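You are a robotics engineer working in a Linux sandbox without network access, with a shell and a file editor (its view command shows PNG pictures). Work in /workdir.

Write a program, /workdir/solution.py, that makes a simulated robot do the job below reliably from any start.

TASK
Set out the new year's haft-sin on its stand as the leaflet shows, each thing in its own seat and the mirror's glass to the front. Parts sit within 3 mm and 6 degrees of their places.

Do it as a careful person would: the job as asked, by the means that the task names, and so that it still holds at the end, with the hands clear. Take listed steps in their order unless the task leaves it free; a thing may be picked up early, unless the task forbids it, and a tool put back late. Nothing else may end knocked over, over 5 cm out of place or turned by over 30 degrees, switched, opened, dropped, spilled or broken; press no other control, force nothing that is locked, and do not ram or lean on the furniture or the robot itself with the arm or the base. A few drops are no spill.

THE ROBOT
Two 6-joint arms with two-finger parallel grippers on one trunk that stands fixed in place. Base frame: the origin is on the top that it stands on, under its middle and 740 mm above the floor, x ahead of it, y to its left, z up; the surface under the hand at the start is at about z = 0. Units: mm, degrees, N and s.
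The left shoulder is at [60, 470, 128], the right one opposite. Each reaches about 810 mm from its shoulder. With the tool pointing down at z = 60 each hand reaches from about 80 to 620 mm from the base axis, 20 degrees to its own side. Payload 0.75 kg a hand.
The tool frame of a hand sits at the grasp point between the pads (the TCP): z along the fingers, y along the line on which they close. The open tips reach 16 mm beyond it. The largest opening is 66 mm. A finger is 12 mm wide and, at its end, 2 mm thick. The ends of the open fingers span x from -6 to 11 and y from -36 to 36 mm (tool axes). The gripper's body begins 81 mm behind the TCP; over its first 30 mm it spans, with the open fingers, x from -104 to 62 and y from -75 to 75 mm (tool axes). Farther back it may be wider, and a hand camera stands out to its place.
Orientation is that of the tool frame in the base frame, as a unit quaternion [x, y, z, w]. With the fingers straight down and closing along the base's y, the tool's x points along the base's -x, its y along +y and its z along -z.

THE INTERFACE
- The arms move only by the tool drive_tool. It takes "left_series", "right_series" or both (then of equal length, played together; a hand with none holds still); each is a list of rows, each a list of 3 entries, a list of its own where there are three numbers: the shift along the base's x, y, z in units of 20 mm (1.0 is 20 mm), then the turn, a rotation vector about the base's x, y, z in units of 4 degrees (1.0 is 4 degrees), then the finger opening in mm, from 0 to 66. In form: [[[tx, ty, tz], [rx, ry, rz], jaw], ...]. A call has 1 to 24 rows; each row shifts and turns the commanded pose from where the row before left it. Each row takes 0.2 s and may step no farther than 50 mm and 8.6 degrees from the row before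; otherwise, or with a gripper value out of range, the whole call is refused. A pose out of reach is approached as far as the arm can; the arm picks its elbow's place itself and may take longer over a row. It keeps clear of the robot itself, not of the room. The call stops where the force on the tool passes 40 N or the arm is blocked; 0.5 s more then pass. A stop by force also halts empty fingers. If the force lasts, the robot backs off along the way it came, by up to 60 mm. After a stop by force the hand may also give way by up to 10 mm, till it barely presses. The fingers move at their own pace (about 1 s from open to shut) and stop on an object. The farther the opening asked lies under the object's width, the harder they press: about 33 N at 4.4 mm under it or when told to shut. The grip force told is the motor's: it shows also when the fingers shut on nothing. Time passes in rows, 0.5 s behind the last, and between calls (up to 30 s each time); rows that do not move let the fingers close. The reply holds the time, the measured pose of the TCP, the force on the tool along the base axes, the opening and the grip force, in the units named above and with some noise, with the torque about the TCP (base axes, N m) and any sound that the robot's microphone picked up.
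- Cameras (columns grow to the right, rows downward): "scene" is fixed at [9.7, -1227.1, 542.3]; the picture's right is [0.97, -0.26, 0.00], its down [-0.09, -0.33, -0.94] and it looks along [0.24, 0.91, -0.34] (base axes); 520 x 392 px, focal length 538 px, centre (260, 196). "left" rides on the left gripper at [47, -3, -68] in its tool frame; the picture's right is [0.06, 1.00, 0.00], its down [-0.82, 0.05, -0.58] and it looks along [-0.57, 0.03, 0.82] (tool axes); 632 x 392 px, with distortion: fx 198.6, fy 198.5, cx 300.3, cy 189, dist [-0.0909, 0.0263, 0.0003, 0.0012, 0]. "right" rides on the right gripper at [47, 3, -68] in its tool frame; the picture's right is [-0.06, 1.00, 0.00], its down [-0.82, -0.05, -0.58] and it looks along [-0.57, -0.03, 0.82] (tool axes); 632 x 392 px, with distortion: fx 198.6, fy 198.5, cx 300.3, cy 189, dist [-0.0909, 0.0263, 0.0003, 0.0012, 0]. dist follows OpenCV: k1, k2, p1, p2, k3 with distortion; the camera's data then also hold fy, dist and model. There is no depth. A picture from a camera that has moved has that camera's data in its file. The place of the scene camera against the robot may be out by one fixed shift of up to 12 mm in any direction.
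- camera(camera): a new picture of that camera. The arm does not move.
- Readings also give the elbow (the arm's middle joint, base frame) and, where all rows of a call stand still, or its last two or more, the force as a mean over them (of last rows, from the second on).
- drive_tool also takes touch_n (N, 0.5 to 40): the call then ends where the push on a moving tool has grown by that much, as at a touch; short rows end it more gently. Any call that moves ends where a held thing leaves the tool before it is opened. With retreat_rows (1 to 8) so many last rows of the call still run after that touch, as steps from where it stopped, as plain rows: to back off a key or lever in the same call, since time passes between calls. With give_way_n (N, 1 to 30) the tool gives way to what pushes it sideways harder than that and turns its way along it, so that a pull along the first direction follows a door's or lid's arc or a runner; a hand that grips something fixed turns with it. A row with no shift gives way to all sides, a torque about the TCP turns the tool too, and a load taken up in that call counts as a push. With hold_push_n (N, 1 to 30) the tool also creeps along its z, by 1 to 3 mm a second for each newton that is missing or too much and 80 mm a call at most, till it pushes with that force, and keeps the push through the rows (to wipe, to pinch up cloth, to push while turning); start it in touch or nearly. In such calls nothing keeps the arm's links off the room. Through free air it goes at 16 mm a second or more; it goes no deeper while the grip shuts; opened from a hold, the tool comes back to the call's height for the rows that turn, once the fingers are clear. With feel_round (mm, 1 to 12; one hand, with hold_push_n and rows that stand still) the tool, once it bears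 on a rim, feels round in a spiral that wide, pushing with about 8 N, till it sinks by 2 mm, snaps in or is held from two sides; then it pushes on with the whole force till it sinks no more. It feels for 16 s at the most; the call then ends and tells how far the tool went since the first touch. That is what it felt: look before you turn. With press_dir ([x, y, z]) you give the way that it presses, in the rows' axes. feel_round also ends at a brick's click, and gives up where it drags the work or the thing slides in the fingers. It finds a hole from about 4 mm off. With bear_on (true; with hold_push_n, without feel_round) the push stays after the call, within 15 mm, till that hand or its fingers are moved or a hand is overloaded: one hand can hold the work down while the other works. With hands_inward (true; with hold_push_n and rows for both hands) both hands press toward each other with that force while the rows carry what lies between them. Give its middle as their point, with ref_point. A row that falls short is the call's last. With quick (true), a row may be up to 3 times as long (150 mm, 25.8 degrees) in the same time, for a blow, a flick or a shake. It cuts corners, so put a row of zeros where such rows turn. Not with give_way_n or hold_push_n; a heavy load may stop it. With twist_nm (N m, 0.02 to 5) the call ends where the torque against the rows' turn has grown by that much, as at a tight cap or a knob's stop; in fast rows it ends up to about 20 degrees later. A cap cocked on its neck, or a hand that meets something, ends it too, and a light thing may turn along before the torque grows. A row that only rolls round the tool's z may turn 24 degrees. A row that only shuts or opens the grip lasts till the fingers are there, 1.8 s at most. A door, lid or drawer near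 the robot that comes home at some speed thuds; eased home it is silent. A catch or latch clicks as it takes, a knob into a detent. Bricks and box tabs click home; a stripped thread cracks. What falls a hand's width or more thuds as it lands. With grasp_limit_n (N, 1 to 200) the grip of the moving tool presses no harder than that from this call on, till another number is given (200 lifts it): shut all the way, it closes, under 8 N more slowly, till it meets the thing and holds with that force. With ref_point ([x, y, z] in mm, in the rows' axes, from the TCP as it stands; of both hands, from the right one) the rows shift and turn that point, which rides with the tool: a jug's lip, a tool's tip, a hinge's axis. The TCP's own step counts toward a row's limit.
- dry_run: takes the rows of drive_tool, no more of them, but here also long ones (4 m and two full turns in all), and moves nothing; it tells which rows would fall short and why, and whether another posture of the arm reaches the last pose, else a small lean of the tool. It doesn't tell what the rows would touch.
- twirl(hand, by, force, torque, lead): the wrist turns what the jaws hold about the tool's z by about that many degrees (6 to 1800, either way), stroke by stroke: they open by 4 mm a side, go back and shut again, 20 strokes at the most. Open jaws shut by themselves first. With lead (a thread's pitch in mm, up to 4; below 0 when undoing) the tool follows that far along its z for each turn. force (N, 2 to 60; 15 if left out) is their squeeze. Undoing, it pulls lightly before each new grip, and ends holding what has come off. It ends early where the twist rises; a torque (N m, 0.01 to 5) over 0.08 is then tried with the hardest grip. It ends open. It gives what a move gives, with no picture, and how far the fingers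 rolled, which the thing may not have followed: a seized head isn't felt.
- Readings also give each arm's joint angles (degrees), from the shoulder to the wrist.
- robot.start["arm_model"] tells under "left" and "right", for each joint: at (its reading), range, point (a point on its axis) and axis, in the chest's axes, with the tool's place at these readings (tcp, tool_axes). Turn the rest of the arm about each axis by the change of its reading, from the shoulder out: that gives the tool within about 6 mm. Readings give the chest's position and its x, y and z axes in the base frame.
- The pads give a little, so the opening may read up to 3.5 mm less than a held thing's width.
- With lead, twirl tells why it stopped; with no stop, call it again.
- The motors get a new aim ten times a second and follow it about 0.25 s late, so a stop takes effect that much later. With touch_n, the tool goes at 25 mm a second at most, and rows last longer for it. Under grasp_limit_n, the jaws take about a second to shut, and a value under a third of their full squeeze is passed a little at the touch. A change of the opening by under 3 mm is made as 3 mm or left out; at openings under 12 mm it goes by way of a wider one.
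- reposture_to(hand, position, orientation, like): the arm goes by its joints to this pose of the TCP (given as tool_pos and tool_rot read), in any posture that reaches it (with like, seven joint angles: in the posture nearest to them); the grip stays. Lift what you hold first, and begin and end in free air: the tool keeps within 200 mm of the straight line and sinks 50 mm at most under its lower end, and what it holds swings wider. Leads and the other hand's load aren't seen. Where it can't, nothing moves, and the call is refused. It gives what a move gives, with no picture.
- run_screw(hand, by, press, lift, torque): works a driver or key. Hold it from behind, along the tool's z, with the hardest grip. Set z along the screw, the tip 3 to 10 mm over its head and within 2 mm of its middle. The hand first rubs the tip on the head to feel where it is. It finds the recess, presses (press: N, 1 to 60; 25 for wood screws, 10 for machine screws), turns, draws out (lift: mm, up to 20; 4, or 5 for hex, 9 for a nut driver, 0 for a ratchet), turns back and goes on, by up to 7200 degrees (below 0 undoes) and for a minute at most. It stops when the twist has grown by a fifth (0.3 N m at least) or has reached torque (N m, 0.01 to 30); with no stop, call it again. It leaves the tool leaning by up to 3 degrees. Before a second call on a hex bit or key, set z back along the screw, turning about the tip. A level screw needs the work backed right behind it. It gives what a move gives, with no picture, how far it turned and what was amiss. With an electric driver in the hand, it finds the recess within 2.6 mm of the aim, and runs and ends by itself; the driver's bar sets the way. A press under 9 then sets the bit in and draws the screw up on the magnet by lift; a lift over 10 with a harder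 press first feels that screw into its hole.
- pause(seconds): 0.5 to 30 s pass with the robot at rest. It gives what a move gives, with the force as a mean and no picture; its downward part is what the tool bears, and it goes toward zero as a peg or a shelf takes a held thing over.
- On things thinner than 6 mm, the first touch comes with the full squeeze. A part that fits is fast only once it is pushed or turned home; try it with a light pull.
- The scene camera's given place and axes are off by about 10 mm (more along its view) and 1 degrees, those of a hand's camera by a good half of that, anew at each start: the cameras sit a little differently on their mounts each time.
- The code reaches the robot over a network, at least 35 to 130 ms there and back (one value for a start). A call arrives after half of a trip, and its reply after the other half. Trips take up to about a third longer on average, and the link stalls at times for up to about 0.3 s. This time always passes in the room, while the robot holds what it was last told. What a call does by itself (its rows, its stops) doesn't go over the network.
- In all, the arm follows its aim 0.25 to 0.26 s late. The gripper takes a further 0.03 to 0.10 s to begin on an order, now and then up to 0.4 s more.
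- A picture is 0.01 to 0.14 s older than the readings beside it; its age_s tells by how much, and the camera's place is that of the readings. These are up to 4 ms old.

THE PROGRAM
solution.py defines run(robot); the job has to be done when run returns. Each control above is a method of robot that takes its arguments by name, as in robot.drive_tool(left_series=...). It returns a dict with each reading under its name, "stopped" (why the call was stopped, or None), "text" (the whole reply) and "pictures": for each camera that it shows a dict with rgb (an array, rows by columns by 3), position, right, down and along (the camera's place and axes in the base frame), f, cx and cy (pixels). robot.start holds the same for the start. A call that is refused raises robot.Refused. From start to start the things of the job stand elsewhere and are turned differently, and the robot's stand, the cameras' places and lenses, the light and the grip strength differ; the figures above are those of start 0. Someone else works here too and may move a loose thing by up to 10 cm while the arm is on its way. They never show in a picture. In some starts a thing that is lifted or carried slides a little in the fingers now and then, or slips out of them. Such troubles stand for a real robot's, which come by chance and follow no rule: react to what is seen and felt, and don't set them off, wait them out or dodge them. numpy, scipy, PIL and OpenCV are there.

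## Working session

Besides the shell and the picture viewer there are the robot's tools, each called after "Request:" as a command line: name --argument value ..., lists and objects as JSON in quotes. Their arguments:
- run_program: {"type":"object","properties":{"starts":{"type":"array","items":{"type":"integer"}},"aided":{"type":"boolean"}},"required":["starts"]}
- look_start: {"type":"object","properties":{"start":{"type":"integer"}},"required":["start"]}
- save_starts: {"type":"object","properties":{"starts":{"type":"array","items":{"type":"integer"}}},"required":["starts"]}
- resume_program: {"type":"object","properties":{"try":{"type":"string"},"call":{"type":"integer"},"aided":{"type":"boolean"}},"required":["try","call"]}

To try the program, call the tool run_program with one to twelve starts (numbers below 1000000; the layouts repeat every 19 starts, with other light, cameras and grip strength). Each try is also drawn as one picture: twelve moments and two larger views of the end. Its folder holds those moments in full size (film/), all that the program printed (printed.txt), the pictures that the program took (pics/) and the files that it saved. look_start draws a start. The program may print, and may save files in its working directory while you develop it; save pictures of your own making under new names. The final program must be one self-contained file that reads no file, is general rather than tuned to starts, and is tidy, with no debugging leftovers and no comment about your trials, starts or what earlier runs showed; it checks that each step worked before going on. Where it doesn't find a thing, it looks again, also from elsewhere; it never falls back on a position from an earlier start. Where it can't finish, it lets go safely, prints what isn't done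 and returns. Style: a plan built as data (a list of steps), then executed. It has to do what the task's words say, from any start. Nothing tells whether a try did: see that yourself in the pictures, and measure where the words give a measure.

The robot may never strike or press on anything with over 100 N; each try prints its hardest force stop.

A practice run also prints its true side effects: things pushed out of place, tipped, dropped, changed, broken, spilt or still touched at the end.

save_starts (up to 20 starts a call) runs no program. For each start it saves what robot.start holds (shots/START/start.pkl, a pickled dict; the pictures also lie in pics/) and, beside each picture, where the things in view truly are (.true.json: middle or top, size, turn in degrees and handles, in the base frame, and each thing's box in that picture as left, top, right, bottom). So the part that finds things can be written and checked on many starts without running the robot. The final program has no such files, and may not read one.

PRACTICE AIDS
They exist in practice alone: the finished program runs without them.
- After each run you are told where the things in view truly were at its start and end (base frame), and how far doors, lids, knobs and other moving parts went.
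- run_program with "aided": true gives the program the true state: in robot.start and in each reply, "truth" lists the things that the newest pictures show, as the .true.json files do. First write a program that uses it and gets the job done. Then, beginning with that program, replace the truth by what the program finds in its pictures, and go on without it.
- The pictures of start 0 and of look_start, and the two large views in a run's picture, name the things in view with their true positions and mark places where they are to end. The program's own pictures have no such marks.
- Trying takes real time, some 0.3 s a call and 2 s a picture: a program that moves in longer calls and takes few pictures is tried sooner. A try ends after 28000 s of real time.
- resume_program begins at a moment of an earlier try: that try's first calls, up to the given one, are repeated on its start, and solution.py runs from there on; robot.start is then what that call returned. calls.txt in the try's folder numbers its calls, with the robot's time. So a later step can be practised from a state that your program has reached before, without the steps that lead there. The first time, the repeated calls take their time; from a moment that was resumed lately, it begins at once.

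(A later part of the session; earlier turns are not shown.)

```bash
cd /workdir; cat src/c_view.py src/d_arm.py
```

```text
# ------------------------------------------------------------------ pictures

# Hue, saturation and value, with the table as white.
COLOURS = {
    "red": ((-10, 9), (0.42, 1), (0.45, 2)),
    "gold": ((35, 52), (0.33, 1), (0.45, 2)),
    "green": ((110, 150), (0.16, 1), (0.5, 2)),
    "grass": ((72, 150), (0.28, 1), (0, 0.62)),
    "teal": ((175, 198), (0.2, 1), (0.45, 2)),
    "blue": ((212, 234), (0.2, 1), (0.4, 2)),
    "purple": ((254, 282), (0.22, 1), (0, 2)),
    "lilac": ((240, 310), (0.035, 0.16), (0.55, 2)),
    "pink": ((305, 352), (0.09, 0.3), (0.8, 2)),
    "wine": ((330, 351), (0.2, 0.7), (0, 0.75)),
    "brown": ((5, 26), (0.22, 0.7), (0, 0.85)),
    "wood": ((10, 27), (0.16, 0.8), (0, 1.0)),
    "white": ((0, 360), (0, 0.13), (0.8, 2)),
}
TONES = np.float32([[0.35, 1.2, 0.4], [0.45, -1.2, 0.4], [0.2, 0, -0.8]])  # brightness and two tints


def within(values, low, high):
    """1 between two bounds, fading to 0 a third beyond either."""
    return np.minimum(3 * values / max(low, 1e-6) - 2, 4 - 3 * values / high).clip(0, 1)


class View:
    """A hand camera's picture, undistorted, and the pose it was taken from."""

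    BORDER = np.array([24, 16])

    def __init__(self, picture, joints, jaw):
        self.joints, self.jaw = joints, jaw
        self.pose = self.tool = None
        self.focal = np.array([picture["f"], picture.get("fy", picture["f"])])
        centre = np.array([picture["cx"], picture["cy"]])
        self.centre = centre + self.BORDER
        raw = np.asarray(picture["rgb"], np.float32) / 255
        self.size = np.array(raw.shape[1::-1]) + 2 * self.BORDER
        lens = [np.c_[np.r_[np.diag(self.focal), [[0, 0]]], np.r_[c, 1]] for c in (centre, self.centre)]
        maps = cv2.initUndistortRectifyMap(lens[0], np.array(picture.get("dist", [0.] * 5), float),
                                           None, lens[1], tuple(self.size.tolist()), cv2.CV_32FC1)
        self.inside = cv2.remap(np.ones(raw.shape[:2], np.uint8), *maps, cv2.INTER_NEAREST)
        rgb = cv2.remap(raw, *maps, cv2.INTER_CUBIC, borderMode=cv2.BORDER_REPLICATE)
        white = self.white(raw)
        rgb = cv2.GaussianBlur(rgb / white, (0, 0), 0.6).clip(0.01, 1 / white.max())  # burnt out is no tint
        self.tones = rgb @ TONES
        self.hsv = cv2.cvtColor(rgb, cv2.COLOR_RGB2HSV).astype(np.float16)

    @staticmethod
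    def white(raw):
        """The colour of the pale table and tray in this picture."""
        pixels = cv2.blur(raw, (5, 5))[::4, ::4].reshape(-1, 3)
        top, bottom = pixels.max(1), pixels.min(1)
        pale = (bottom > 0.68 * top) & (top > 0.55 * np.percentile(top, 95))
        if pale.sum() < 50:
            return np.float32([0.8, 0.8, 0.8])
        unclipped = pale & (top < 0.97)
        tinted = pixels[unclipped if unclipped.sum() > 50 else pale]
        tint = np.median(tinted / tinted.mean(1, keepdims=True), 0)
        return (tint * np.median(pixels[pale].mean(1))).astype(np.float32)

    def like(self, colour, pixels):
        """How much each of these pixels looks like a named colour, from 0 to 1."""
        hue, saturation, value = np.moveaxis(lookup(self.hsv, pixels).astype(np.float32), -1, 0)
        (first, last), saturations, values = COLOURS[colour]
        off_hue = abs((hue - (first + last) / 2 + 180) % 360 - 180) - (last - first) / 2
        return (1 - off_hue / 8).clip(0, 1) * within(saturation, *saturations) * within(value, *values)

    def agreement(self, pixels, pieces):
        """From 0.4 to 1: whether each pixel has the colour of its piece."""
        colours, found = np.array([piece.colour for piece in pieces]), np.full(pixels.shape[:-1], 0.5)
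        for colour in COLOURS.keys() & set(colours):
            found[..., colours == colour] = self.like(colour, pixels[..., colours == colour, :])
        return 0.4 + 0.6 * found

    def pixels(self, local):
        """Pixels of points given in the camera's own axes."""
        return local[..., :2] / np.maximum(local[..., 2:], 1e-3) * self.focal + self.centre

    def project(self, points):
        return self.pixels(carry(inverse(self.pose), points))

    def on_level(self, pixels, height):
        """Where the rays through these pixels meet a level plane."""
        flat = (np.asarray(pixels, float) - self.centre) / self.focal
        rays = np.concatenate([flat, np.ones(flat.shape[:-1] + (1,))], -1) @ self.pose[:3, :3].T
        eye = self.pose[:3, 3]
        return eye + rays * (height - eye[2]) / np.minimum(rays[..., 2:], -1e-3)

    def hulls(self, shape, pose):
        """(piece, its hull in pixels, the hull's corners on the thing), back to front."""
        local = inverse(self.pose) @ pose
        eye = inverse(local)[:3, 3]
        for solid in sorted(shape, key=lambda s: -abs(s.points[:, 2].mean() - eye[2])):
            for piece in [solid] + [d for d in solid.decals if d.faces(eye)]:
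                seen = carry(local, piece.points)
                ahead = seen[:, 2] > 3
                if ahead.sum() >= 3:
                    pixels = self.pixels(seen[ahead])
                    order = cv2.convexHull(pixels.astype(np.float32), returnPoints=False)[:, 0]
                    yield piece, pixels[order], piece.points[ahead][order]

    def paint(self, hulls):
        """A picture of which hull lies on top at each pixel, counted from 1."""
        labels = np.zeros(self.size[::-1], np.uint8)
        for number, (_, pixels, _) in enumerate(hulls, 1):
            cv2.fillConvexPoly(labels, np.rint(pixels * 16).astype(np.int32), number % 256 or 1, shift=4)
        return labels

    def unhidden(self, bodies=()):
        """The pixels that neither the fingers nor these (shape, pose) bodies cover."""
        bodies = list(bodies) + [(finger_shape(self.jaw, part), self.tool) for part in FINGER_PARTS]
        covered = self.paint(h for shape, pose in bodies for h in self.hulls(shape, pose))
        free = (self.inside > 0) & (covered == 0)
        return cv2.erode(free.astype(np.uint8), np.ones((7, 7), np.uint8), borderValue=0)

    def outline(self, shape, pose, free, spacing=3.0):
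        """Visible edge points on the thing, their outward normals and their pieces."""
        hulls = list(self.hulls(shape, pose))
        labels, local = self.paint(hulls), inverse(self.pose) @ pose
        found = [(np.zeros((0, 3)), np.zeros((0, 2)), np.zeros(0, object))]
        for number, (piece, pixels, corners) in enumerate(hulls, 1):
            sides = np.roll(pixels, -1, 0) - pixels
            spans = length(sides, axis=1) + 1e-9
            along = np.arange(0, spans.sum(), spacing)
            side = np.searchsorted(np.cumsum(spans), along, side="right")
            part = (along - (np.cumsum(spans) - spans)[side]) / spans[side]
            after = (side + 1) % len(pixels)
            depth = carry(local, corners)[:, 2]
            weight = part / depth[after] / (part / depth[after] + (1 - part) / depth[side])
            points = corners[side] + (corners[after] - corners[side]) * weight[:, None]
            normals = sides[side, ::-1] * [1, -1] / spans[side, None]
            at = pixels[side] + sides[side] * part[:, None]
            inner = lookup(labels, at - 1.2 * normals).astype(int)
            outer = lookup(labels, at + 1.7 * normals)
            own = (inner >= number) & (inner <= number + len(piece.decals))
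            keep = own & (outer < number) & (lookup(free, at) > 0) & piece.shows(points, inverse(local)[:3, 3])
            if not piece.crisp:
                keep &= outer == 0
            found.append((points[keep], normals[keep], np.full(keep.sum(), piece, object)))
        return [np.concatenate(column) for column in zip(*found)]

    @lru_cache(maxsize=6)
    def slopes(self, blur):
        """The brightness's two slopes, and the products of the slopes of all three tones."""
        soft = cv2.GaussianBlur(self.tones, (0, 0), blur)
        across, down = (cv2.Sobel(soft, cv2.CV_32F, *way, scale=blur / 3) for way in ((1, 0), (0, 1)))
        products = [(a * b) @ np.ones(3, np.float32) for a, b in ((across, across), (across, down), (down, down))]
        return [across[..., 0].copy(), down[..., 0].copy(), *products]

    def contrast(self, pixels, normals, dark, blur):
        """How clearly an edge runs through each pixel, square to its normal, from 0 to 1."""
        at, (u, v) = pixels.astype(np.float32), normals.T.astype(np.float32)
        x, y, xx, xy, yy = (cv2.remap(image, at, None, cv2.INTER_LINEAR) for image in self.slopes(blur))
        square = (u * u * xx + 2 * u * v * xy + v * v * yy).clip(0)
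        strength = np.where(dark, u * x + v * y, np.sqrt(square)) - np.sqrt((xx + yy - square).clip(0))
        return strength.clip(0) / (abs(strength) + 0.1)

    def edges(self, pixels, normals, dark, reach):
        """Distance along each normal to the likeliest edge, and that edge's strength."""
        steps = np.arange(-reach - 1.5, reach + 1.51, 0.5)
        at = (pixels[:, None] + normals[:, None] * steps[:, None]).astype(np.float32)
        tones = cv2.remap(self.tones, at, None, cv2.INTER_LINEAR, borderMode=cv2.BORDER_REPLICATE)
        slope, steps = tones[:, 4:] - tones[:, :-4], steps[2:-2]
        slope = np.where(dark[:, None], slope[..., 0], length(slope, axis=2))
        middle = slope[:, 1:-1]
        peak = (middle >= slope[:, :-2]) & (middle > slope[:, 2:]) & (middle > 0.02)
        merit = peak * np.sqrt(middle.clip(0, 0.4)) * np.exp(-(steps[1:-1] / reach) ** 2)
        rows, best = np.arange(len(pixels)), merit.argmax(1) + 1
        before, top, after = (slope[rows, best + k] for k in (-1, 0, 1))
        finer = (0.25 * (before - after) / np.minimum(before - 2 * top + after, -1e-9)).clip(-0.5, 0.5)
        return steps[best] + finer, top * (merit.max(1) > 0)


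def lookup(image, pixels):
    """The image's values at the nearest pixels; zero beyond its border."""
    column, row = np.moveaxis(np.rint(pixels).astype(int), -1, 0)
    inside = (column >= 0) & (column < image.shape[1]) & (row >= 0) & (row < image.shape[0])
    values = image[row * inside, column * inside]
    values[~inside] = 0
    return values


@dataclass
class Fit:
    """A pose fitted to edges, what they tell of it, and how many agree in place and in colour."""
    pose: np.ndarray
    information: np.ndarray
    hits: int = 0
    share: float = 0.0
    merit: float = 0.0


def best_of(fits):
    return max(fits, key=lambda fit: fit.merit)


def surest(fit, freer):
    """A fit, unless one that was left more freedom is clearly better."""
    return freer if freer.merit > fit.merit + 0.1 * fit.hits + 3 else fit


def edge_scores(looks, shape, guess, poses, blur):
    """How well the outlines for poses near a guess lie on the pictures' edges."""
    scores = -1e-6 * length(offset(poses, guess), axis=1)
    for view, free in looks:
        points, normals, pieces = view.outline(shape, guess, free, spacing=2 + 2 * blur)
        if len(points):
            pixels = view.pixels(carry(inverse(view.pose) @ poses, points))
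            dark = np.array([piece.dark for piece in pieces])
            scores += (view.contrast(pixels, normals, dark, blur) * lookup(free, pixels)
                       * view.agreement(pixels - 1.5 * normals, pieces)).sum(1)
    return scores


def area_scores(looks, shape, guess, poses, pivot):
    """How many patches have the right colour, less those that don't, for a shape shifted from a guess."""
    scores = np.zeros(len(poses))
    for view, free in looks:
        hulls = list(view.hulls(shape, guess))
        labels = view.paint(hulls)[::3, ::3]
        shifts = view.project(carry(poses, pivot)) - view.project(carry(guess, pivot))
        for number, (piece, _, _) in enumerate(hulls, 1):
            if piece.colour not in ("any", "white"):
                pixels = 3 * np.argwhere(labels == number)[:, ::-1] + shifts[:, None]
                scores += ((view.like(piece.colour, pixels) - 0.4) * lookup(free, pixels)).sum(1)
    return scores


def ranked(looks, shape, guess, poses, blur):
    return poses[np.argsort(-edge_scores(looks, shape, guess, poses, blur))]


def lattice(spans, spacings):
    """Every step, in three shifts and three turns, on a grid within the spans."""
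    counts = np.ceil(np.array(spans) / spacings - 0.25).astype(int)
    return np.array(list(itertools.product(*[range(-n, n + 1) for n in counts]))) * spacings


def fit_edges(looks, shape, guess, spread, reaches, anchor=None, pivot=ORIGIN):
    """Moves a shape till its outline lies on the edges in (view, free mask) looks.

    `spread` tells how far, in three shifts and three turns about the pivot, the
    pose may stray from `anchor` (the guess, if none is given).
    """
    pose, prior = guess, np.diag(1 / np.square(np.array(spread, float)))
    anchor = guess if anchor is None else anchor
    for reach in reaches:
        marks = []
        for view, free in looks:
            points, normals, pieces = view.outline(shape, pose, free)
            if len(points):
                pixels = view.project(carry(pose, points))
                dark = np.array([piece.dark for piece in pieces])
                distance, strength = view.edges(pixels, normals, dark, reach)
                edge = (pixels * normals).sum(1) + distance
                coloured = view.agreement(pixels + normals * (distance[:, None] - 1.5), pieces)
                marks.append((view, points, normals, edge, np.minimum(strength / 0.12, 1), coloured))
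        if not marks:
            return Fit(guess, np.zeros((6, 6)))
        for _ in range(3):
            information, pull = np.zeros((6, 6)), prior @ offset(anchor, pose, pivot)
            hits = total = merit = 0
            for view, points, normals, edge, weight, coloured in marks:
                world = carry(pose, points)
                local = carry(inverse(view.pose), world)
                across = normals * view.focal / local[:, 2:]
                slope = np.c_[across, -(across * local[:, :2]).sum(1) / local[:, 2]] @ view.pose[:3, :3].T
                jacobian = np.c_[slope, np.radians(np.cross(world - carry(pose, pivot), slope))]
                error = edge - (view.pixels(local) * normals).sum(1)
                trust = weight / (1 + (error / (0.3 * reach)) ** 2) ** 2
                information += jacobian.T @ (jacobian * trust[:, None])
                pull += jacobian.T @ (trust * error)
                hits, total = hits + int(((abs(error) < 0.9) & (weight > 0)).sum()), total + len(error)
                merit += coloured @ (np.sqrt(weight) * np.exp(-error ** 2))
            pose = nudged(pose, np.linalg.solve(information + prior, pull), pivot)
    return Fit(pose, information, hits, hits / total, merit)


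# ---------------------------------------------------------------------- arms

class Trouble(Exception):
    """A move or a step didn't go as it should."""


class NoWay(Trouble):
    """A move wasn't begun, for want of room."""


# How far an arm may be out: joint zeros, place of its base, shift and turn of its camera.
FLAW_SPREAD = np.array([2, 1, 1, 4, 4, 5, 10, 10, 4, 6, 6, 6, 0.6, 0.6, 0.6])
LEARNING = np.array([0.25, 0.4, 0.45, 0.25, 0.3, 0.25])  # how much of a joint's miss is put down to sag
OPEN = 66.0


def trailing(joints):
    """By how many degrees gravity pulls each joint off its aim, and friction holds it back."""
    _, lift, elbow, roll, pitch, _ = np.radians(joints).T
    hand = np.sin(lift + elbow) * np.cos(pitch) + np.cos(lift + elbow) * np.sin(pitch) * np.cos(roll)
    weight = 0.2 * np.cos(lift) + np.sin(lift) + 0.75 * np.sin(lift + elbow) + 0.13 * hand
    gravity = np.outer(weight, [0, 0.9, 0, 0, 0, 0]) + np.outer(hand, [0, 0, 0.1, 0, 0.58, 0]) + [0, 0, 0.5, 0, 0, 0]
    return gravity, np.outer(abs(weight), [0, 0.48, 0, 0, 0, 0]) + [0.28, 0.08, 0.42, 0.1, 0.08, 0.25]


def camera_pose(picture):
    axes = np.array([picture[axis] for axis in ("right", "down", "along")]).T
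    return frame(picture["position"], Rotation.from_matrix(axes).as_matrix())


class Arm:
    """An arm and its camera; it drives to true poses despite friction and false readings."""

    def __init__(self, robot, side):
        self.robot, self.side = robot, side
        model = robot.start["arm_model"][side]
        self.linkage = Linkage(np.add(robot.start["chest position"], model["point"][1]),
                               np.sign(model["axis"][0][2]))
        self.flaws, self.sag = np.zeros(len(FLAW_SPREAD)), np.zeros(6)
        self.correction = np.eye(4)              # of the tool's pose, by the latest sight of the stand
        self.jaw = self.clamped = OPEN           # the opening asked for, and that at which the load was gripped
        self.load = None
        self.grip = self.first_grip = np.eye(4)  # the load's pose in the tool, now and as it was taken
        self.read(robot.pause(seconds=1))
        self.command, self.adrift = self.linkage.forward(self.joints), True  # adrift: it is only a guess
        self.mount = inverse(self.command) @ camera_pose(self.picture())

    def read(self, reply):
        """Takes up a reply; the tool's place refines the joints' rounded angles."""
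        joints = np.delete(reply[self.side + "_joint angles"], 2)
        tips = self.linkage.forward(joints + np.eye(7, 6) * 0.01)[:, :3, 3]
        slope = (tips[:6] - tips[6]).T / 0.01
        miss = reply[self.side + "_tool_pos"] - tips[6]
        self.joints = joints + slope.T @ np.linalg.solve(slope @ slope.T + np.eye(3), miss)
        self.opening = reply[self.side + "_opening"]
        if self.load:
            self.load.pose = self.tool @ self.grip

    def tool_at(self, joints, flaws=None):
        flaws = self.flaws if flaws is None else flaws
        return self.correction @ shifted(self.linkage.forward(joints + flaws[:6]), flaws[6:9])

    def eye(self, flaws=None):
        """The camera's true pose in the tool's axes."""
        return nudged(self.mount, (self.flaws if flaws is None else flaws)[9:])

    def joints_for(self, poses):
        return self.linkage.solve(shifted(inverse(self.correction) @ poses, -self.flaws[6:9])) - self.flaws[:6]

    @property
    def tool(self):
        return self.tool_at(self.joints)

    @property
    def slipped(self):
        return self.load and self.opening < max(self.clamped - 6, 2)

    def picture(self):
        return self.robot.camera(camera=self.side)["pictures"][self.side]

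    def look(self):
        view = View(self.picture(), self.joints, self.opening)
        dump(self) #D
        return self.locate(view)

    def locate(self, view):
        view.tool = self.tool_at(view.joints)
        view.pose = view.tool @ self.eye()
        return view

    def call(self, control, **arguments):
        """Calls a control that moves this arm; it is a Trouble if that stops or falls short."""
        reply = control(**arguments)
        self.read(reply)
        complaint = (self.slipped and f"the {self.load.kind.name} has slipped out" or reply["stopped"]
                     or "out of reach" in reply["text"] and "a pose is out of reach")
        if complaint:
            self.command = self.linkage.forward(self.joints) if reply["stopped"] else self.holding()
            self.adrift = True
            raise Trouble(f"{self.side} arm: {complaint}")

    def reposture(self, pose):
        """Goes to a pose by the joints if it can, after which the commanded pose is known exactly."""
        with suppress(self.robot.Refused):
            self.call(self.robot.reposture_to, hand=self.side, position=list(pose[:3, 3]),
                      orientation=list(Rotation.from_matrix(pose[:3, :3]).as_quat()),
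                      like=list(np.insert(self.linkage.solve(pose), 2, 0)))
            self.command, self.adrift = pose, False
        if self.adrift: note('  reposture refused',self.joints) #D

    def holding(self):
        """The commanded pose that keeps the arm where it is."""
        return self.linkage.forward(self.joints + self.sag - trailing(self.joints[None])[0][0])

    def anchor(self):
        """In free air, makes sure of the commanded pose if it is only a guess."""
        if self.adrift:
            self.reposture(self.holding())

    def send(self, commands, jaw=None, still=2, **options):
        """Plays commanded poses, one to a row, and then rests for some rows."""
        self.jaw = self.jaw if jaw is None else float(np.clip(jaw, 0, OPEN))
        rows = []
        for pose in commands:
            step, self.command = offset(pose, self.command), pose
            count = int(max(length(step[:3]) / 45, length(step[3:]) / 8)) + 1
            rows += [[list(step[:3] / 20 / count), list(step[3:] / 4 / count), self.jaw]] * count
        rows += [[[0, 0, 0], [0, 0, 0], self.jaw]] * still
        for first in range(0, len(rows), 24):
            self.call(self.robot.drive_tool, **{self.side + "_series": rows[first:first + 24]}, **options)

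    def steer(self, path, still=2, free=True):
        """Drives through joint angles, leading each joint by its sag and friction.

        After a move through free air, what is left of the miss corrects the sag.
        """
        path = np.atleast_2d(path)
        steps = np.diff(np.vstack([self.joints, path]), axis=0)
        way = np.sign(steps) * (abs(steps) > 0.01)
        gravity, friction = trailing(path)
        self.send(self.linkage.forward(path + self.sag - gravity + friction * way), still=still)
        if free and not self.adrift:
            self.sag += LEARNING * (path[-1] - self.joints).clip(-1, 1) * abs(way[-1])

    def glide(self, goal, pace=9, free=True):
        """Drives straight to a pose, by about `pace` mm to a row."""
        step = offset(goal, self.tool)
        rows = int(length(step * np.repeat([1, 4], 3)) / pace) + 2
        self.steer(self.joints_for(nudged(self.tool, np.outer(np.arange(1, rows + 1) / rows, step))), free=free)

    def set_jaw(self, jaw, **options):
        self.send([], jaw, still=3, **options)

    def feel_round(self):
        """Feels in a spiral for the seat on whose rim the load bears, and presses it in."""
        with suppress(Trouble):  # to find the seat counts as a stop
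            self.send([], still=3, hold_push_n=4, feel_round=4.5, press_dir=[0, 0, -1])
            self.command, self.adrift = self.holding(), True
        note('  felt',Rec.last['stopped'],[l for l in Rec.last['text'].split('\n') if 'went' in l]) #D

    def at_height(self, joints, point, height):
        """These joint angles with the shoulder turned to bring a point of the tool to a height."""
        joints = np.array(joints)
        for _ in range(3):
            here = carry(self.tool_at(joints), point)
            lever = length(here[:2] - self.linkage.shoulder[:2])
            joints[1] += np.degrees((here[2] - height) / lever)
        return joints

    def landing(self, joints, point, height):
        return carry(self.tool_at(self.at_height(joints, point, height)), point)[:2]

    def line_up(self, pose, point, rise, tolerance):
        """Hovers so that the shoulder alone can then lower a point of the tool to its place.

        Friction makes the big joints coarse, so the last trimming is left to the wrist.
        """
        goal = carry(pose, point)
        hover = self.at_height(self.joints_for(pose), point, goal[2] + rise)
        for attempt in range(7):
            landing = self.landing(self.joints, point, goal[2])
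            miss, wanted = goal[:2] - landing, self.joints.copy()
            astray = abs(hover - self.joints) > [0.3, np.inf, 0.6, 1.5, 1.5, 0.7]
            too_high = carry(self.tool, point)[2] - goal[2] - rise
            note('  line',miss,'dz',too_high,'dq',hover-self.joints) #D
            if astray.any():
                wanted = np.where(astray | (abs(hover - self.joints) > 0.15), hover, wanted)
            elif length(miss) > tolerance + 0.05 * attempt:
                slope = np.array([self.landing(self.joints + step, point, goal[2]) - landing
                                  for step in np.eye(6)[3:5]]).T
                wanted[3:5] += slope.T @ np.linalg.solve(slope @ slope.T + 0.1 * np.eye(2), miss)
            elif abs(too_high) < 0.4 * rise:
                return
            level = self.at_height(wanted, point, goal[2] + rise)
            wanted[1] = level[1] if abs(level[1] - self.joints[1]) > 0.03 * rise else self.joints[1]
            self.steer(np.linspace(self.joints, wanted, int(abs(wanted - self.joints).max() / 1.2) + 2)[1:])

    def lower(self, point, height):
        """Lowers a point of the tool by the shoulder alone; returns the height that it gets to."""
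        rows = int(abs(carry(self.tool, point)[2] - height) / 3) + 2
        self.steer(np.linspace(self.joints, self.at_height(self.joints, point, height), rows + 1)[1:], free=False)
        return carry(self.tool, point)[2]
```

```bash
cd /workdir; cat src/e_see.py src/f_plan.py
```

```text
# --------------------------------------------------------------- calibration

@dataclass
class Sighting:
    """The stand or the fingers as a view showed them, and how far to trust that."""
    view: View
    seen: np.ndarray
    weight: np.ndarray

    @classmethod
    def of(cls, view, camera, fit, slack):
        doubt = 6 * inverse(fit.information + 1e-4 * np.eye(6)) + np.diag(np.square(np.repeat(slack, 3)))
        return cls(view, inverse(camera) @ fit.pose, np.linalg.cholesky(inverse(doubt)).T)


def sight_fingers(arm, view, span):
    """Finds the fingertips in a view, within a span of where the arm's camera expects them."""
    eye, shape, pose = arm.eye(), finger_shape(view.jaw, FINGERTIP), np.eye(4)
    close = copy.copy(view)
    close.pose = eye
    looks = [(close, view.inside)]
    for reach, spacing, blur in ((span, 2, 2.5), (3, 1, 1)):
        steps = lattice([reach] * 3 + [0] * 3, spacing)
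        pose = ranked(looks, shape, pose, nudged(pose, steps), blur)[0]
    fit = fit_edges(looks, shape, pose, [5, 5, 5, 1, 1, 2], (4, 3, 2, 2))
    note('  fingers',arm.side,fit.hits,fit.share,offset(fit.pose,np.eye(4))) #D
    return Sighting.of(view, eye, fit, (0.8, 0.8)) if fit.share > 0.7 else None


def sight_stand(view, guess, span, things=()):
    """Finds the stand in a view whose direction may be out by some degrees."""
    looks, pose = [(view, view.unhidden((t.kind.shape, t.pose) for t in things))], guess
    for spans, spacings, blur in (([0, 0, 0, span, span, span], 1.2, 3),
                                  ([0, 0, 2 * span, 1.8, 1.8, 1.8], [1, 1, 4, 0.6, 0.6, 0.6], 1.5)):
        steps = nudged(view.pose, lattice(spans, spacings)) @ inverse(view.pose)
        pose = ranked(looks, STAND, pose, steps @ pose, blur)[0]
    fit = fit_edges(looks, STAND, pose, [15, 15, 15, 4, 4, 4], (6, 5, 4, 3, 3, 2, 2))
    note('  stand',fit.hits,fit.share,offset(fit.pose,guess)) #D
    return Sighting.of(view, view.pose, fit, (0.4, 0.08)) if fit.share > 0.6 and fit.hits > 120 else None


def level_pose(x, y, yaw):
    return frame((x, y, 0), turn(Z, yaw))


def yaw_of(pose):
    return np.degrees(np.arctan2(pose[..., 1, 0] - pose[..., 0, 1], pose[..., 0, 0] + pose[..., 1, 1]))


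def calibrate(arms, stand, of_stand, of_fingers):
    """Fits the arms' flaws and the stand's pose to the sightings; returns that pose."""
    def errors(values):
        pose, found = level_pose(*values[:3]), [values[2:3] / 5]
        for arm, flaws in zip(arms, values[3:].reshape(len(arms), -1)):
            found.append(flaws / FLAW_SPREAD)
            eye = arm.eye(flaws)
            for sightings, origin in ((of_stand[arm], pose), (of_fingers[arm], np.eye(4))):
                if sightings:
                    joints = np.array([s.view.joints for s in sightings])
                    tools = arm.tool_at(joints, flaws) if origin is pose else np.eye(4)
                    misses = offset(tools @ eye @ [s.seen for s in sightings], origin)
                    found.append(([s.weight for s in sightings] @ misses[..., None]).ravel())
        return np.concatenate(found)

    values = np.r_[stand[:2, 3], yaw_of(stand), np.ravel([arm.flaws for arm in arms])]
    for loss in ("soft_l1", "cauchy"):
        values = least_squares(errors, values, loss=loss, f_scale=2.5, max_nfev=20).x
    note('calibrated',values[:3],np.percentile(abs(errors(values)),[50,90,100]),'\n',values[3:].reshape(2,-1)) #D
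    for arm, flaws in zip(arms, values[3:].reshape(len(arms), -1)):
        arm.flaws = flaws
    return level_pose(*values[:3])


# ------------------------------------------------------------ finding things

STAND_SIGNS = [("wood", np.vstack([rectangle(-95, 95, -155, 155, 30)[::5], spots((60, 30))])),
               ("not wood", rectangle(-135, 135, -195, 195, 25)[::5])]
AREA_WEIGHT = 0.5  # of a patch of the right colour, against a bit of outline


def resemblance(looks, signs, poses):
    """How well the pictures show the signs' colours for a thing at each pose, from 0 to 1."""
    score = np.ones(len(poses))
    for colour, points in signs:
        world, hits, seen = carry(poses, points), 0, 0.1 * len(points)
        for view, free in looks:
            pixels, rays = view.project(world), world - view.pose[:3, 3]
            weight = lookup(free, pixels) * (rays[..., 2] ** 2 / (rays ** 2).sum(-1)) ** 2
            alike = np.max([view.like(name, pixels) for name in colour.removeprefix("not ").split(" or ")], 0)
            hits += (alike * weight).sum(1)
            seen += weight.sum(1)
        score *= 1 - hits / seen if colour.startswith("not ") else np.sqrt(hits / seen)
    return score


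def grid(xs, ys, spacing):
    x, y = np.meshgrid(np.arange(*xs, spacing), np.arange(*ys, spacing))
    return np.c_[x.ravel(), y.ravel(), np.zeros(x.size)]


def rough_stand(views):
    """The stand's pose as one arm's views show it by its colour, or None."""
    looks = [(view, view.unhidden()) for view in views]
    places = grid((200, 500), (-250, 250), 12)
    poses = frame(places[:, None], turn(Z, np.arange(-16, 17, 4))).reshape(-1, 4, 4)
    score = resemblance(looks, STAND_SIGNS, poses)
    note('rough stand',score.max(),offset(poses[score.argmax()],np.eye(4))) #D
    return poses[score.argmax()] if score.max() > 0.3 else None


def measure(looks, kind, guess, spread, search, hidden=(-np.inf,)):
    """Fits a thing's outline, starting from the best few poses up to `search` from the guess."""
    shape, pivot, fits = sunk(kind.shape, *hidden), Z * kind.hold, []
    spacing = np.repeat([1.7, np.degrees(4 / max(kind.height, kind.radius))], 3)
    for spun in guess @ frame(rotation=turn(Z, kind.spins)):
        poses = ranked(looks, shape, spun, nudged(spun, lattice(search, spacing), pivot), 1.4)
        for _ in range(max(4 // len(kind.spins), 1)):
            if len(poses):
                fits.append(fit_edges(looks, shape, poses[0], spread, (3, 2, 2), spun, pivot))
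                poses = poses[length(offset(poses, poses[0], pivot) / spacing, axis=1) > 1.9]
    return best_of(fits)


def clearest(looks, point, count):
    return sorted(looks, key=lambda look: -clearness(*look, point))[:count]


def area_score(looks, kind, pose):
    return area_scores(looks, kind.shape, pose, pose[None], ORIGIN)[0]


def likely_places(looks, kind, places, count=3):
    """Some places, well apart, where the pictures show a thing's colours."""
    (colours, _), = kind.body
    cores = [ring(0.4 * kind.radius, z, count=4) for z in (kind.radius, kind.height / 2)]
    score = sum(resemblance(looks, [(colours, core)], frame(places)) for core in cores)
    for _ in range(count):
        if score.max(initial=0) > 0.5:
            best = places[score.argmax()]
            score[length(places - best, axis=1) < 45] = 0
            yield best


def hunt(looks, thing, place):
    """The best fit for a round thing that stands or lies near a place, with its colours counted in."""
    kind, guesses = thing.kind, []
    shape, pivot, reach = kind.shape, Z * kind.height / 2, kind.height / 3 + 12

    def fitted(pose, tilt, search):
        fit = measure(looks, kind, pose, [6, 6, 3, tilt, tilt, 6], search)
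        return replace(fit, merit=fit.merit + AREA_WEIGHT * area_score(looks, kind, fit.pose))

    def at_best_height(fit, tilt):
        rays = [view.pose[:3, 3] - carry(fit.pose, pivot) for view, _ in looks]
        poses = [shifted(fit.pose, ray / ray[2] * rise) for ray in rays for rise in range(-16, 41, 8) if rise]
        fits = [fitted(pose, tilt, [3, 3, 3, 0, 0, 0]) for pose in poses if Thing(kind, pose).heights.min() > -4]
        return surest(fit, best_of(fits + [fit]))

    for rest in [*shifted(np.array(kind.rests()), place), thing.pose]:
        near = nudged(rest, lattice([reach, reach, 0, 0, 0, 0], 4))
        rough = near[area_scores(looks, shape, rest, near, pivot).argmax()]
        near = nudged(rough, lattice([5, 5, 3, 0, 0, 0], [1.7, 1.7, 3, 1, 1, 1]))
        guess = ranked(looks, shape, rough, near, 1.6)[0]
        fit = fit_edges(looks, shape, guess, [6, 6, 3, 4, 4, 6], (3, 2, 2), pivot=pivot)
        guesses.append((fit.merit + AREA_WEIGHT * area_score(looks, kind, fit.pose), guess))
    guesses = [pose for _, pose in sorted(guesses, key=lambda guess: -guess[0])]
    standing = fitted(max(guesses, key=lambda pose: pose[2, 2] > 0.99), 1, [3, 3, 3, 0, 0, 0])
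    lying = sorted((fitted(pose, 4, [1.5, 1.5, 0, 0, 0, 5]) for pose in guesses[:8]), key=lambda fit: -fit.merit)
    lying += [fitted(fit.pose, 4, [3, 3, 1.5, 6, 6, 6]) for fit in lying[:2]]
    return surest(at_best_height(standing, 1), at_best_height(best_of(lying), 4))


def candidates(looks, kind, places):
    """(merit, thing) for the likeliest of these places for a kind of thing."""
    colour, points = kind.signs[0]
    middle = [(0, 0, np.mean(points, 0)[2])]
    poses = frame(places[resemblance(looks, [(colour, middle)], frame(places)) > 0.35])
    score = resemblance(looks, kind.signs, poses)
    for _ in range(kind.count + 2):
        if not (score > 0.15).any():
            return
        best = poses[score.argmax()]
        fit = measure(clearest(looks, carry(best, middle[0]), 3), kind, best, [8, 8, 3, 1, 1, 8], [8, 8, 3, 0, 0, 0])
        colours = resemblance(looks, kind.signs, fit.pose[None])[0]
        note('    cand',kind.name,fit.pose[:3,3],score.max(),colours,fit.share,fit.hits) #D
        yield max(score.max(), colours) * fit.share, Thing(kind, fit.pose)
        score[length(poses[:, :3, 3] - best[:3, 3], axis=1) < 30] = 0


def clearness(view, free, point):
    """How well a view shows the surroundings of a point."""
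    around = point + ring(25, 0, count=8)
    ray = point - view.pose[:3, 3]
    return lookup(free, view.project(around)).mean() ** 2 * -ray[2] / length(ray) ** 2


def apart(a, b):
    """Whether two things can both be where they were seen."""
    room = sum(thing.kind.radius if thing.kind.round else 8 for thing in (a, b))
    return length(a.place[:2] - b.place[:2]) > 0.7 * room


def find_things(looks, wanted, places, others, least=0.15):
    """The things of the wanted kinds (named once for each) that the pictures show."""
    found = [each for kind in dict.fromkeys(wanted) for each in candidates(looks, kind, places)]
    wanted, things = list(wanted), []
    for merit, thing in sorted(found, key=lambda each: -each[0]):
        if merit > least and thing.kind in wanted and all(apart(thing, t) for t in [*things, *others]):
            wanted.remove(thing.kind)
            things.append(thing)
            note('  found',thing.kind.name,thing.place,merit) #D
    return things


# ------------------------------------------------------------- keeping clear

PINCH = np.array([3.9, 0, 12])  # the point of the tool between the fingertips
REACH = 585                     # how far from its shoulder a wrist is taken
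CRUISE = 105                    # an empty hand stays this high, over whatever may have been moved
KNUCKLES = [(0, 33, -36), (0, -33, -36)]
KNUCKLE_ROOM = 172              # the robot keeps these points of a hand nearly so far from its arm's foot
HAND_BALLS = np.array([(x, y, -82, 16) for x in (-11, 11) for y in range(-60, 61, 20)]
                      + [(52, 0, -76, 13), (35, 0, -92, 17), (-80, 0, -116, 29), (-45, 0, -108, 24)]
                      + [(-100, y, z - 116, 9) for y, z, _ in ring(25, 0, count=8)]
                      + [(0, 0, z, 34) for z in (-115, -145, -175, -200)], float)


def slab(pose, half_x, half_y, top, radius=0.0, bottom=-1000.0, at=(0, 0)):
    """An obstacle: an upright block with rounded corners; with no sides left, a post."""
    return (*carry(pose, (*at, 0))[:2], np.radians(yaw_of(pose)), half_x, half_y, radius, bottom, top)


def post(place, radius, top, bottom=-1000.0):
    return slab(frame(place), 0, 0, top, radius, bottom)


def slabs_of(thing):
    kind, pose = thing.kind, thing.pose
    if not kind.round:
        return [slab(pose, 7, half, pose[2, 3] + top) for half, top in ((50, 122), (38, 140), (18, 151))]
    if not thing.toppled:
        return [post(thing.middle, kind.radius, pose[2, 3] + kind.height)]
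    middles = carry(pose, np.outer(np.linspace(0.15, 0.85, 5) * kind.height, Z))
    return [post(middle, kind.radius, thing.heights.max()) for middle in middles]


def load_balls(kind):
    if not kind.round:
        return np.array([(0, y, z, 6) for z, half in zip(range(6, 150, 12), [20, 20] + [44] * 7 + [38, 30, 15])
                         for y in np.linspace(-half, half, 9)])
    return np.array([(*point, 0) for z in np.linspace(0, kind.height, 5) for point in ring(kind.radius, z, count=12)])


def body_balls(arm, joints, jaw, loaded=True):
    """Middles and radii of balls that fill an arm, its hand and its load."""
    cuts = np.array([FINGERTIP[0], FINGERTIP[1], (-45, -24, 26, 5, 30), (-68, -26, 26, 6, 38)])
    along = [np.interp(np.arange(-66, 16, 9), cuts[::-1, 0], column[::-1]) for column in cuts.T]
    fingers = [(x, side * (jaw / 2 + y), z, 0) for z, x0, x1, y0, y1 in zip(*along) for side in (1, -1)
               for x, y in ((x0, y0), (x1, y0), (x0, y1), (x1, y1), ((x0 + x1) / 2, y1))]
    balls = np.vstack([fingers, HAND_BALLS])
    if arm.load and loaded:
        load = load_balls(arm.load.kind)
        balls = np.vstack([balls, np.c_[carry(arm.grip, load[:, :3]), load[:, 3]]])
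    tools = arm.tool_at(joints)
    wrist, elbow = carry(tools, -HAND * Z), arm.linkage.elbow(joints)
    forearm = np.stack([wrist + part * (elbow - wrist) for part in np.linspace(0.12, 1, 8)], -2)
    return (np.concatenate([carry(tools, balls[:, :3]), forearm], -2), np.r_[balls[:, 3], [38] * 8])


def gaps(middles, radii, obstacles):
    """For each obstacle, how near each set of balls comes to it."""
    found = []
    for x, y, yaw, half_x, half_y, radius, bottom, top in obstacles:
        dx, dy, z = middles[..., 0] - x, middles[..., 1] - y, middles[..., 2]
        beside = np.hypot((abs(dx * np.cos(yaw) + dy * np.sin(yaw)) - half_x).clip(0),
                          (abs(dy * np.cos(yaw) - dx * np.sin(yaw)) - half_y).clip(0)) - radius
        above = np.maximum(z - top, bottom - z)
        gap = np.hypot(beside.clip(0), above.clip(0)) + np.maximum(beside, above).clip(None, 0)
        found.append((gap - radii).min(1))
    return np.array(found)


def clearance(middles, radii, obstacles):
    return gaps(middles, radii, obstacles).min(0)


def allowed(joints):
    return ((joints > JOINT_LOW) & (joints < JOINT_HIGH)).all(-1)


def strain(arm, poses):
    """How awkward tool poses are for an arm; infinite where it can't take them."""
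    joints = arm.joints_for(poses)
    stretch = length(carry(poses, -HAND * Z) - arm.linkage.shoulder, axis=-1)
    knuckles = carry(arm.linkage.forward(joints), KNUCKLES) - arm.linkage.shoulder * (1, 1, 0.12)
    cramp = KNUCKLE_ROOM - length(knuckles, axis=-1).min(-1)
    excesses = [(stretch - 510) / 35, cramp / 5, abs(joints[..., 3]) / 45, abs(joints[..., 5]) / 110,
                (45 - joints[..., 4]) / 15, (joints[..., 2] - 150) / 15]
    return np.where(allowed(joints), (np.clip(excesses, 0, None) ** 2).sum(0), np.inf)


def swing(arm, start, end, parts):
    """Poses between two, with the wrist going round the shoulder and the hand's slope kept."""
    def split(pose):
        wrist = carry(pose, -HAND * Z) - arm.linkage.shoulder
        bearing = np.degrees(np.arctan2(wrist[1], wrist[0]))
        heading = np.degrees(np.arctan2(-pose[0, 1], pose[1, 1]))
        values = [bearing, length(wrist[:2]), wrist[2], (heading - bearing + 180) % 360 - 180]
        return np.array(values), turn(Z, -heading) @ pose[:3, :3]

    (a, slope_a), (b, slope_b) = split(start), split(end)
    bearing, out, up, heading = (a + np.outer(parts, b - a)).T
    rotation = turn(Z, bearing + heading) @ from_rotvec(np.outer(parts, to_rotvec(slope_b @ slope_a.T))) @ slope_a
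    wrist = arm.linkage.shoulder + turn(Z, bearing)[..., 0] * out[:, None] + np.outer(up, Z)
    return frame(wrist + HAND * rotation[..., 2], rotation)


def extent(arm, start, end):
    """The length of a swing, with a degree counted as 4 mm."""
    poses = swing(arm, start, end, np.linspace(0, 1, 5))
    return length(offset(poses[1:], poses[:-1]) * np.repeat([1, 4], 3), axis=1).sum()


def raised(arm, pose, level):
    """The pose lifted to a level, as far as the arm's reach and joints let it."""
    pose = shifted(pose, Z * max(level - pose[2, 3], 0))
    wrist = carry(pose, -HAND * Z) - arm.linkage.shoulder
    out = length(wrist[:2])
    excess = max(out - np.sqrt(max(REACH ** 2 - wrist[2] ** 2, 0)), 0)
    joints = arm.joints_for(shifted(pose, -excess * wrist * [1, 1, 0] / out))
    return arm.tool_at(joints.clip(JOINT_LOW + 1, JOINT_HIGH - 1))


def routes(arm, start, goal):
    """Ways from start to goal as lists of poses: up and over first, then round about."""
    levels = np.arange(max(min(start[2, 3], goal[2, 3]), 0 if arm.load else CRUISE), 340, 22)
    ends = [(raised(arm, start, level), raised(arm, goal, level)) for level in levels]
    for out, back in ends:
        yield [start, out, back, goal]
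    for detour in (50, 100, 160):
        for (out, back), part in itertools.product(ends[::2], (0.5, 0.8, 0.2)):
            for aside in ring(detour, 0, count=8):
                yield [start, out, shifted(swing(arm, out, back, [part])[0], aside), back, goal]


def plan_route(arm, goal, obstacles, jaw, room=16):
    """The first route that leaves room all the way (less only near its ends), else the roomiest."""
    ends = np.array([arm.tool, goal])
    at_ends = clearance(*body_balls(arm, arm.joints_for(ends), jaw), obstacles)
    best, best_spare = None, -np.inf
    for route in routes(arm, *ends):
        poses = np.vstack([swing(arm, a, b, np.linspace(0, 1, int(extent(arm, a, b) / 10) + 2)[1:])
                           for a, b in zip(route, route[1:])])
        away = length(poses[:, None, :2, 3] - ends[:, :2, 3], axis=2)
        joints = arm.joints_for(poses)
        if not allowed(joints[length(poses[:, :3, 3] - ends[0, :3, 3], axis=1) > 30]).all():
            continue
        wanted = np.minimum((at_ends - 1 + 0.2 * away).min(1), room)
        spare = (clearance(*body_balls(arm, joints, jaw), obstacles) - wanted).min()
        if spare > best_spare:
            best, best_spare = route, spare
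        if spare >= 0:
            break
    note('  route',arm.side,best_spare,at_ends,*[p[:3,3].round() for p in best or []]) #D
    if best_spare < -0.6 * room:
        raise NoWay(f"the {arm.side} arm has no clear way")
    return best


def follow(arm, route, pace):
    """Drives a route at about `pace` mm to a row, easing in and out of each leg."""
    path = []
    for a, b in zip(route, route[1:]):
        size = extent(arm, a, b)
        if size > 1:
            rows = int(size / pace + np.sqrt(size) / 4) + 2
            parts = np.r_[np.linspace(0, 1, rows + 1)[1:], 1]
            path.extend(arm.joints_for(swing(arm, a, b, (parts + (1 - np.cos(np.pi * parts)) / 2) / 2)))
    if path:
        arm.steer(path[:-1])


def viewpoints(arm, target, distances, obstacles, ahead=9, room=22):
    """Clear tool poses whose camera has a point `ahead` degrees off the fingers' way, with their strain."""
    toward = target - arm.linkage.shoulder
    bearing = np.degrees(np.arctan2(toward[1], toward[0]))
    heading, lean, distance = np.array(list(itertools.product(range(-75, 76, 15), range(-10, 41, 10), distances))).T
    rotation = pointing(bearing + heading, lean)
    camera = target - pointing(bearing + heading, lean + ahead)[..., 2] * distance[:, None]
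    poses = frame(camera - rotation @ arm.mount[:3, 3], rotation)
    cost = strain(arm, poses)
    good = (cost < 6) & (clearance(*body_balls(arm, arm.joints_for(poses), OPEN), obstacles) > room)
    return poses[good], cost[good]


def varied(arm, poses, cost, count):
    """Some of the poses: the easiest, and then those that differ most from the ones chosen."""
    chosen, joints = list(np.argsort(cost)[:1]), arm.joints_for(poses) * [3, 2, 1, 1.5, 1.5, 0.5]
    while 0 < len(chosen) < min(count, len(poses)):
        unlike = length(joints[:, None] - joints[chosen], axis=2).min(1)
        chosen.append(np.argmax(unlike / (1 + 0.1 * cost)))
    return poses[chosen]
```

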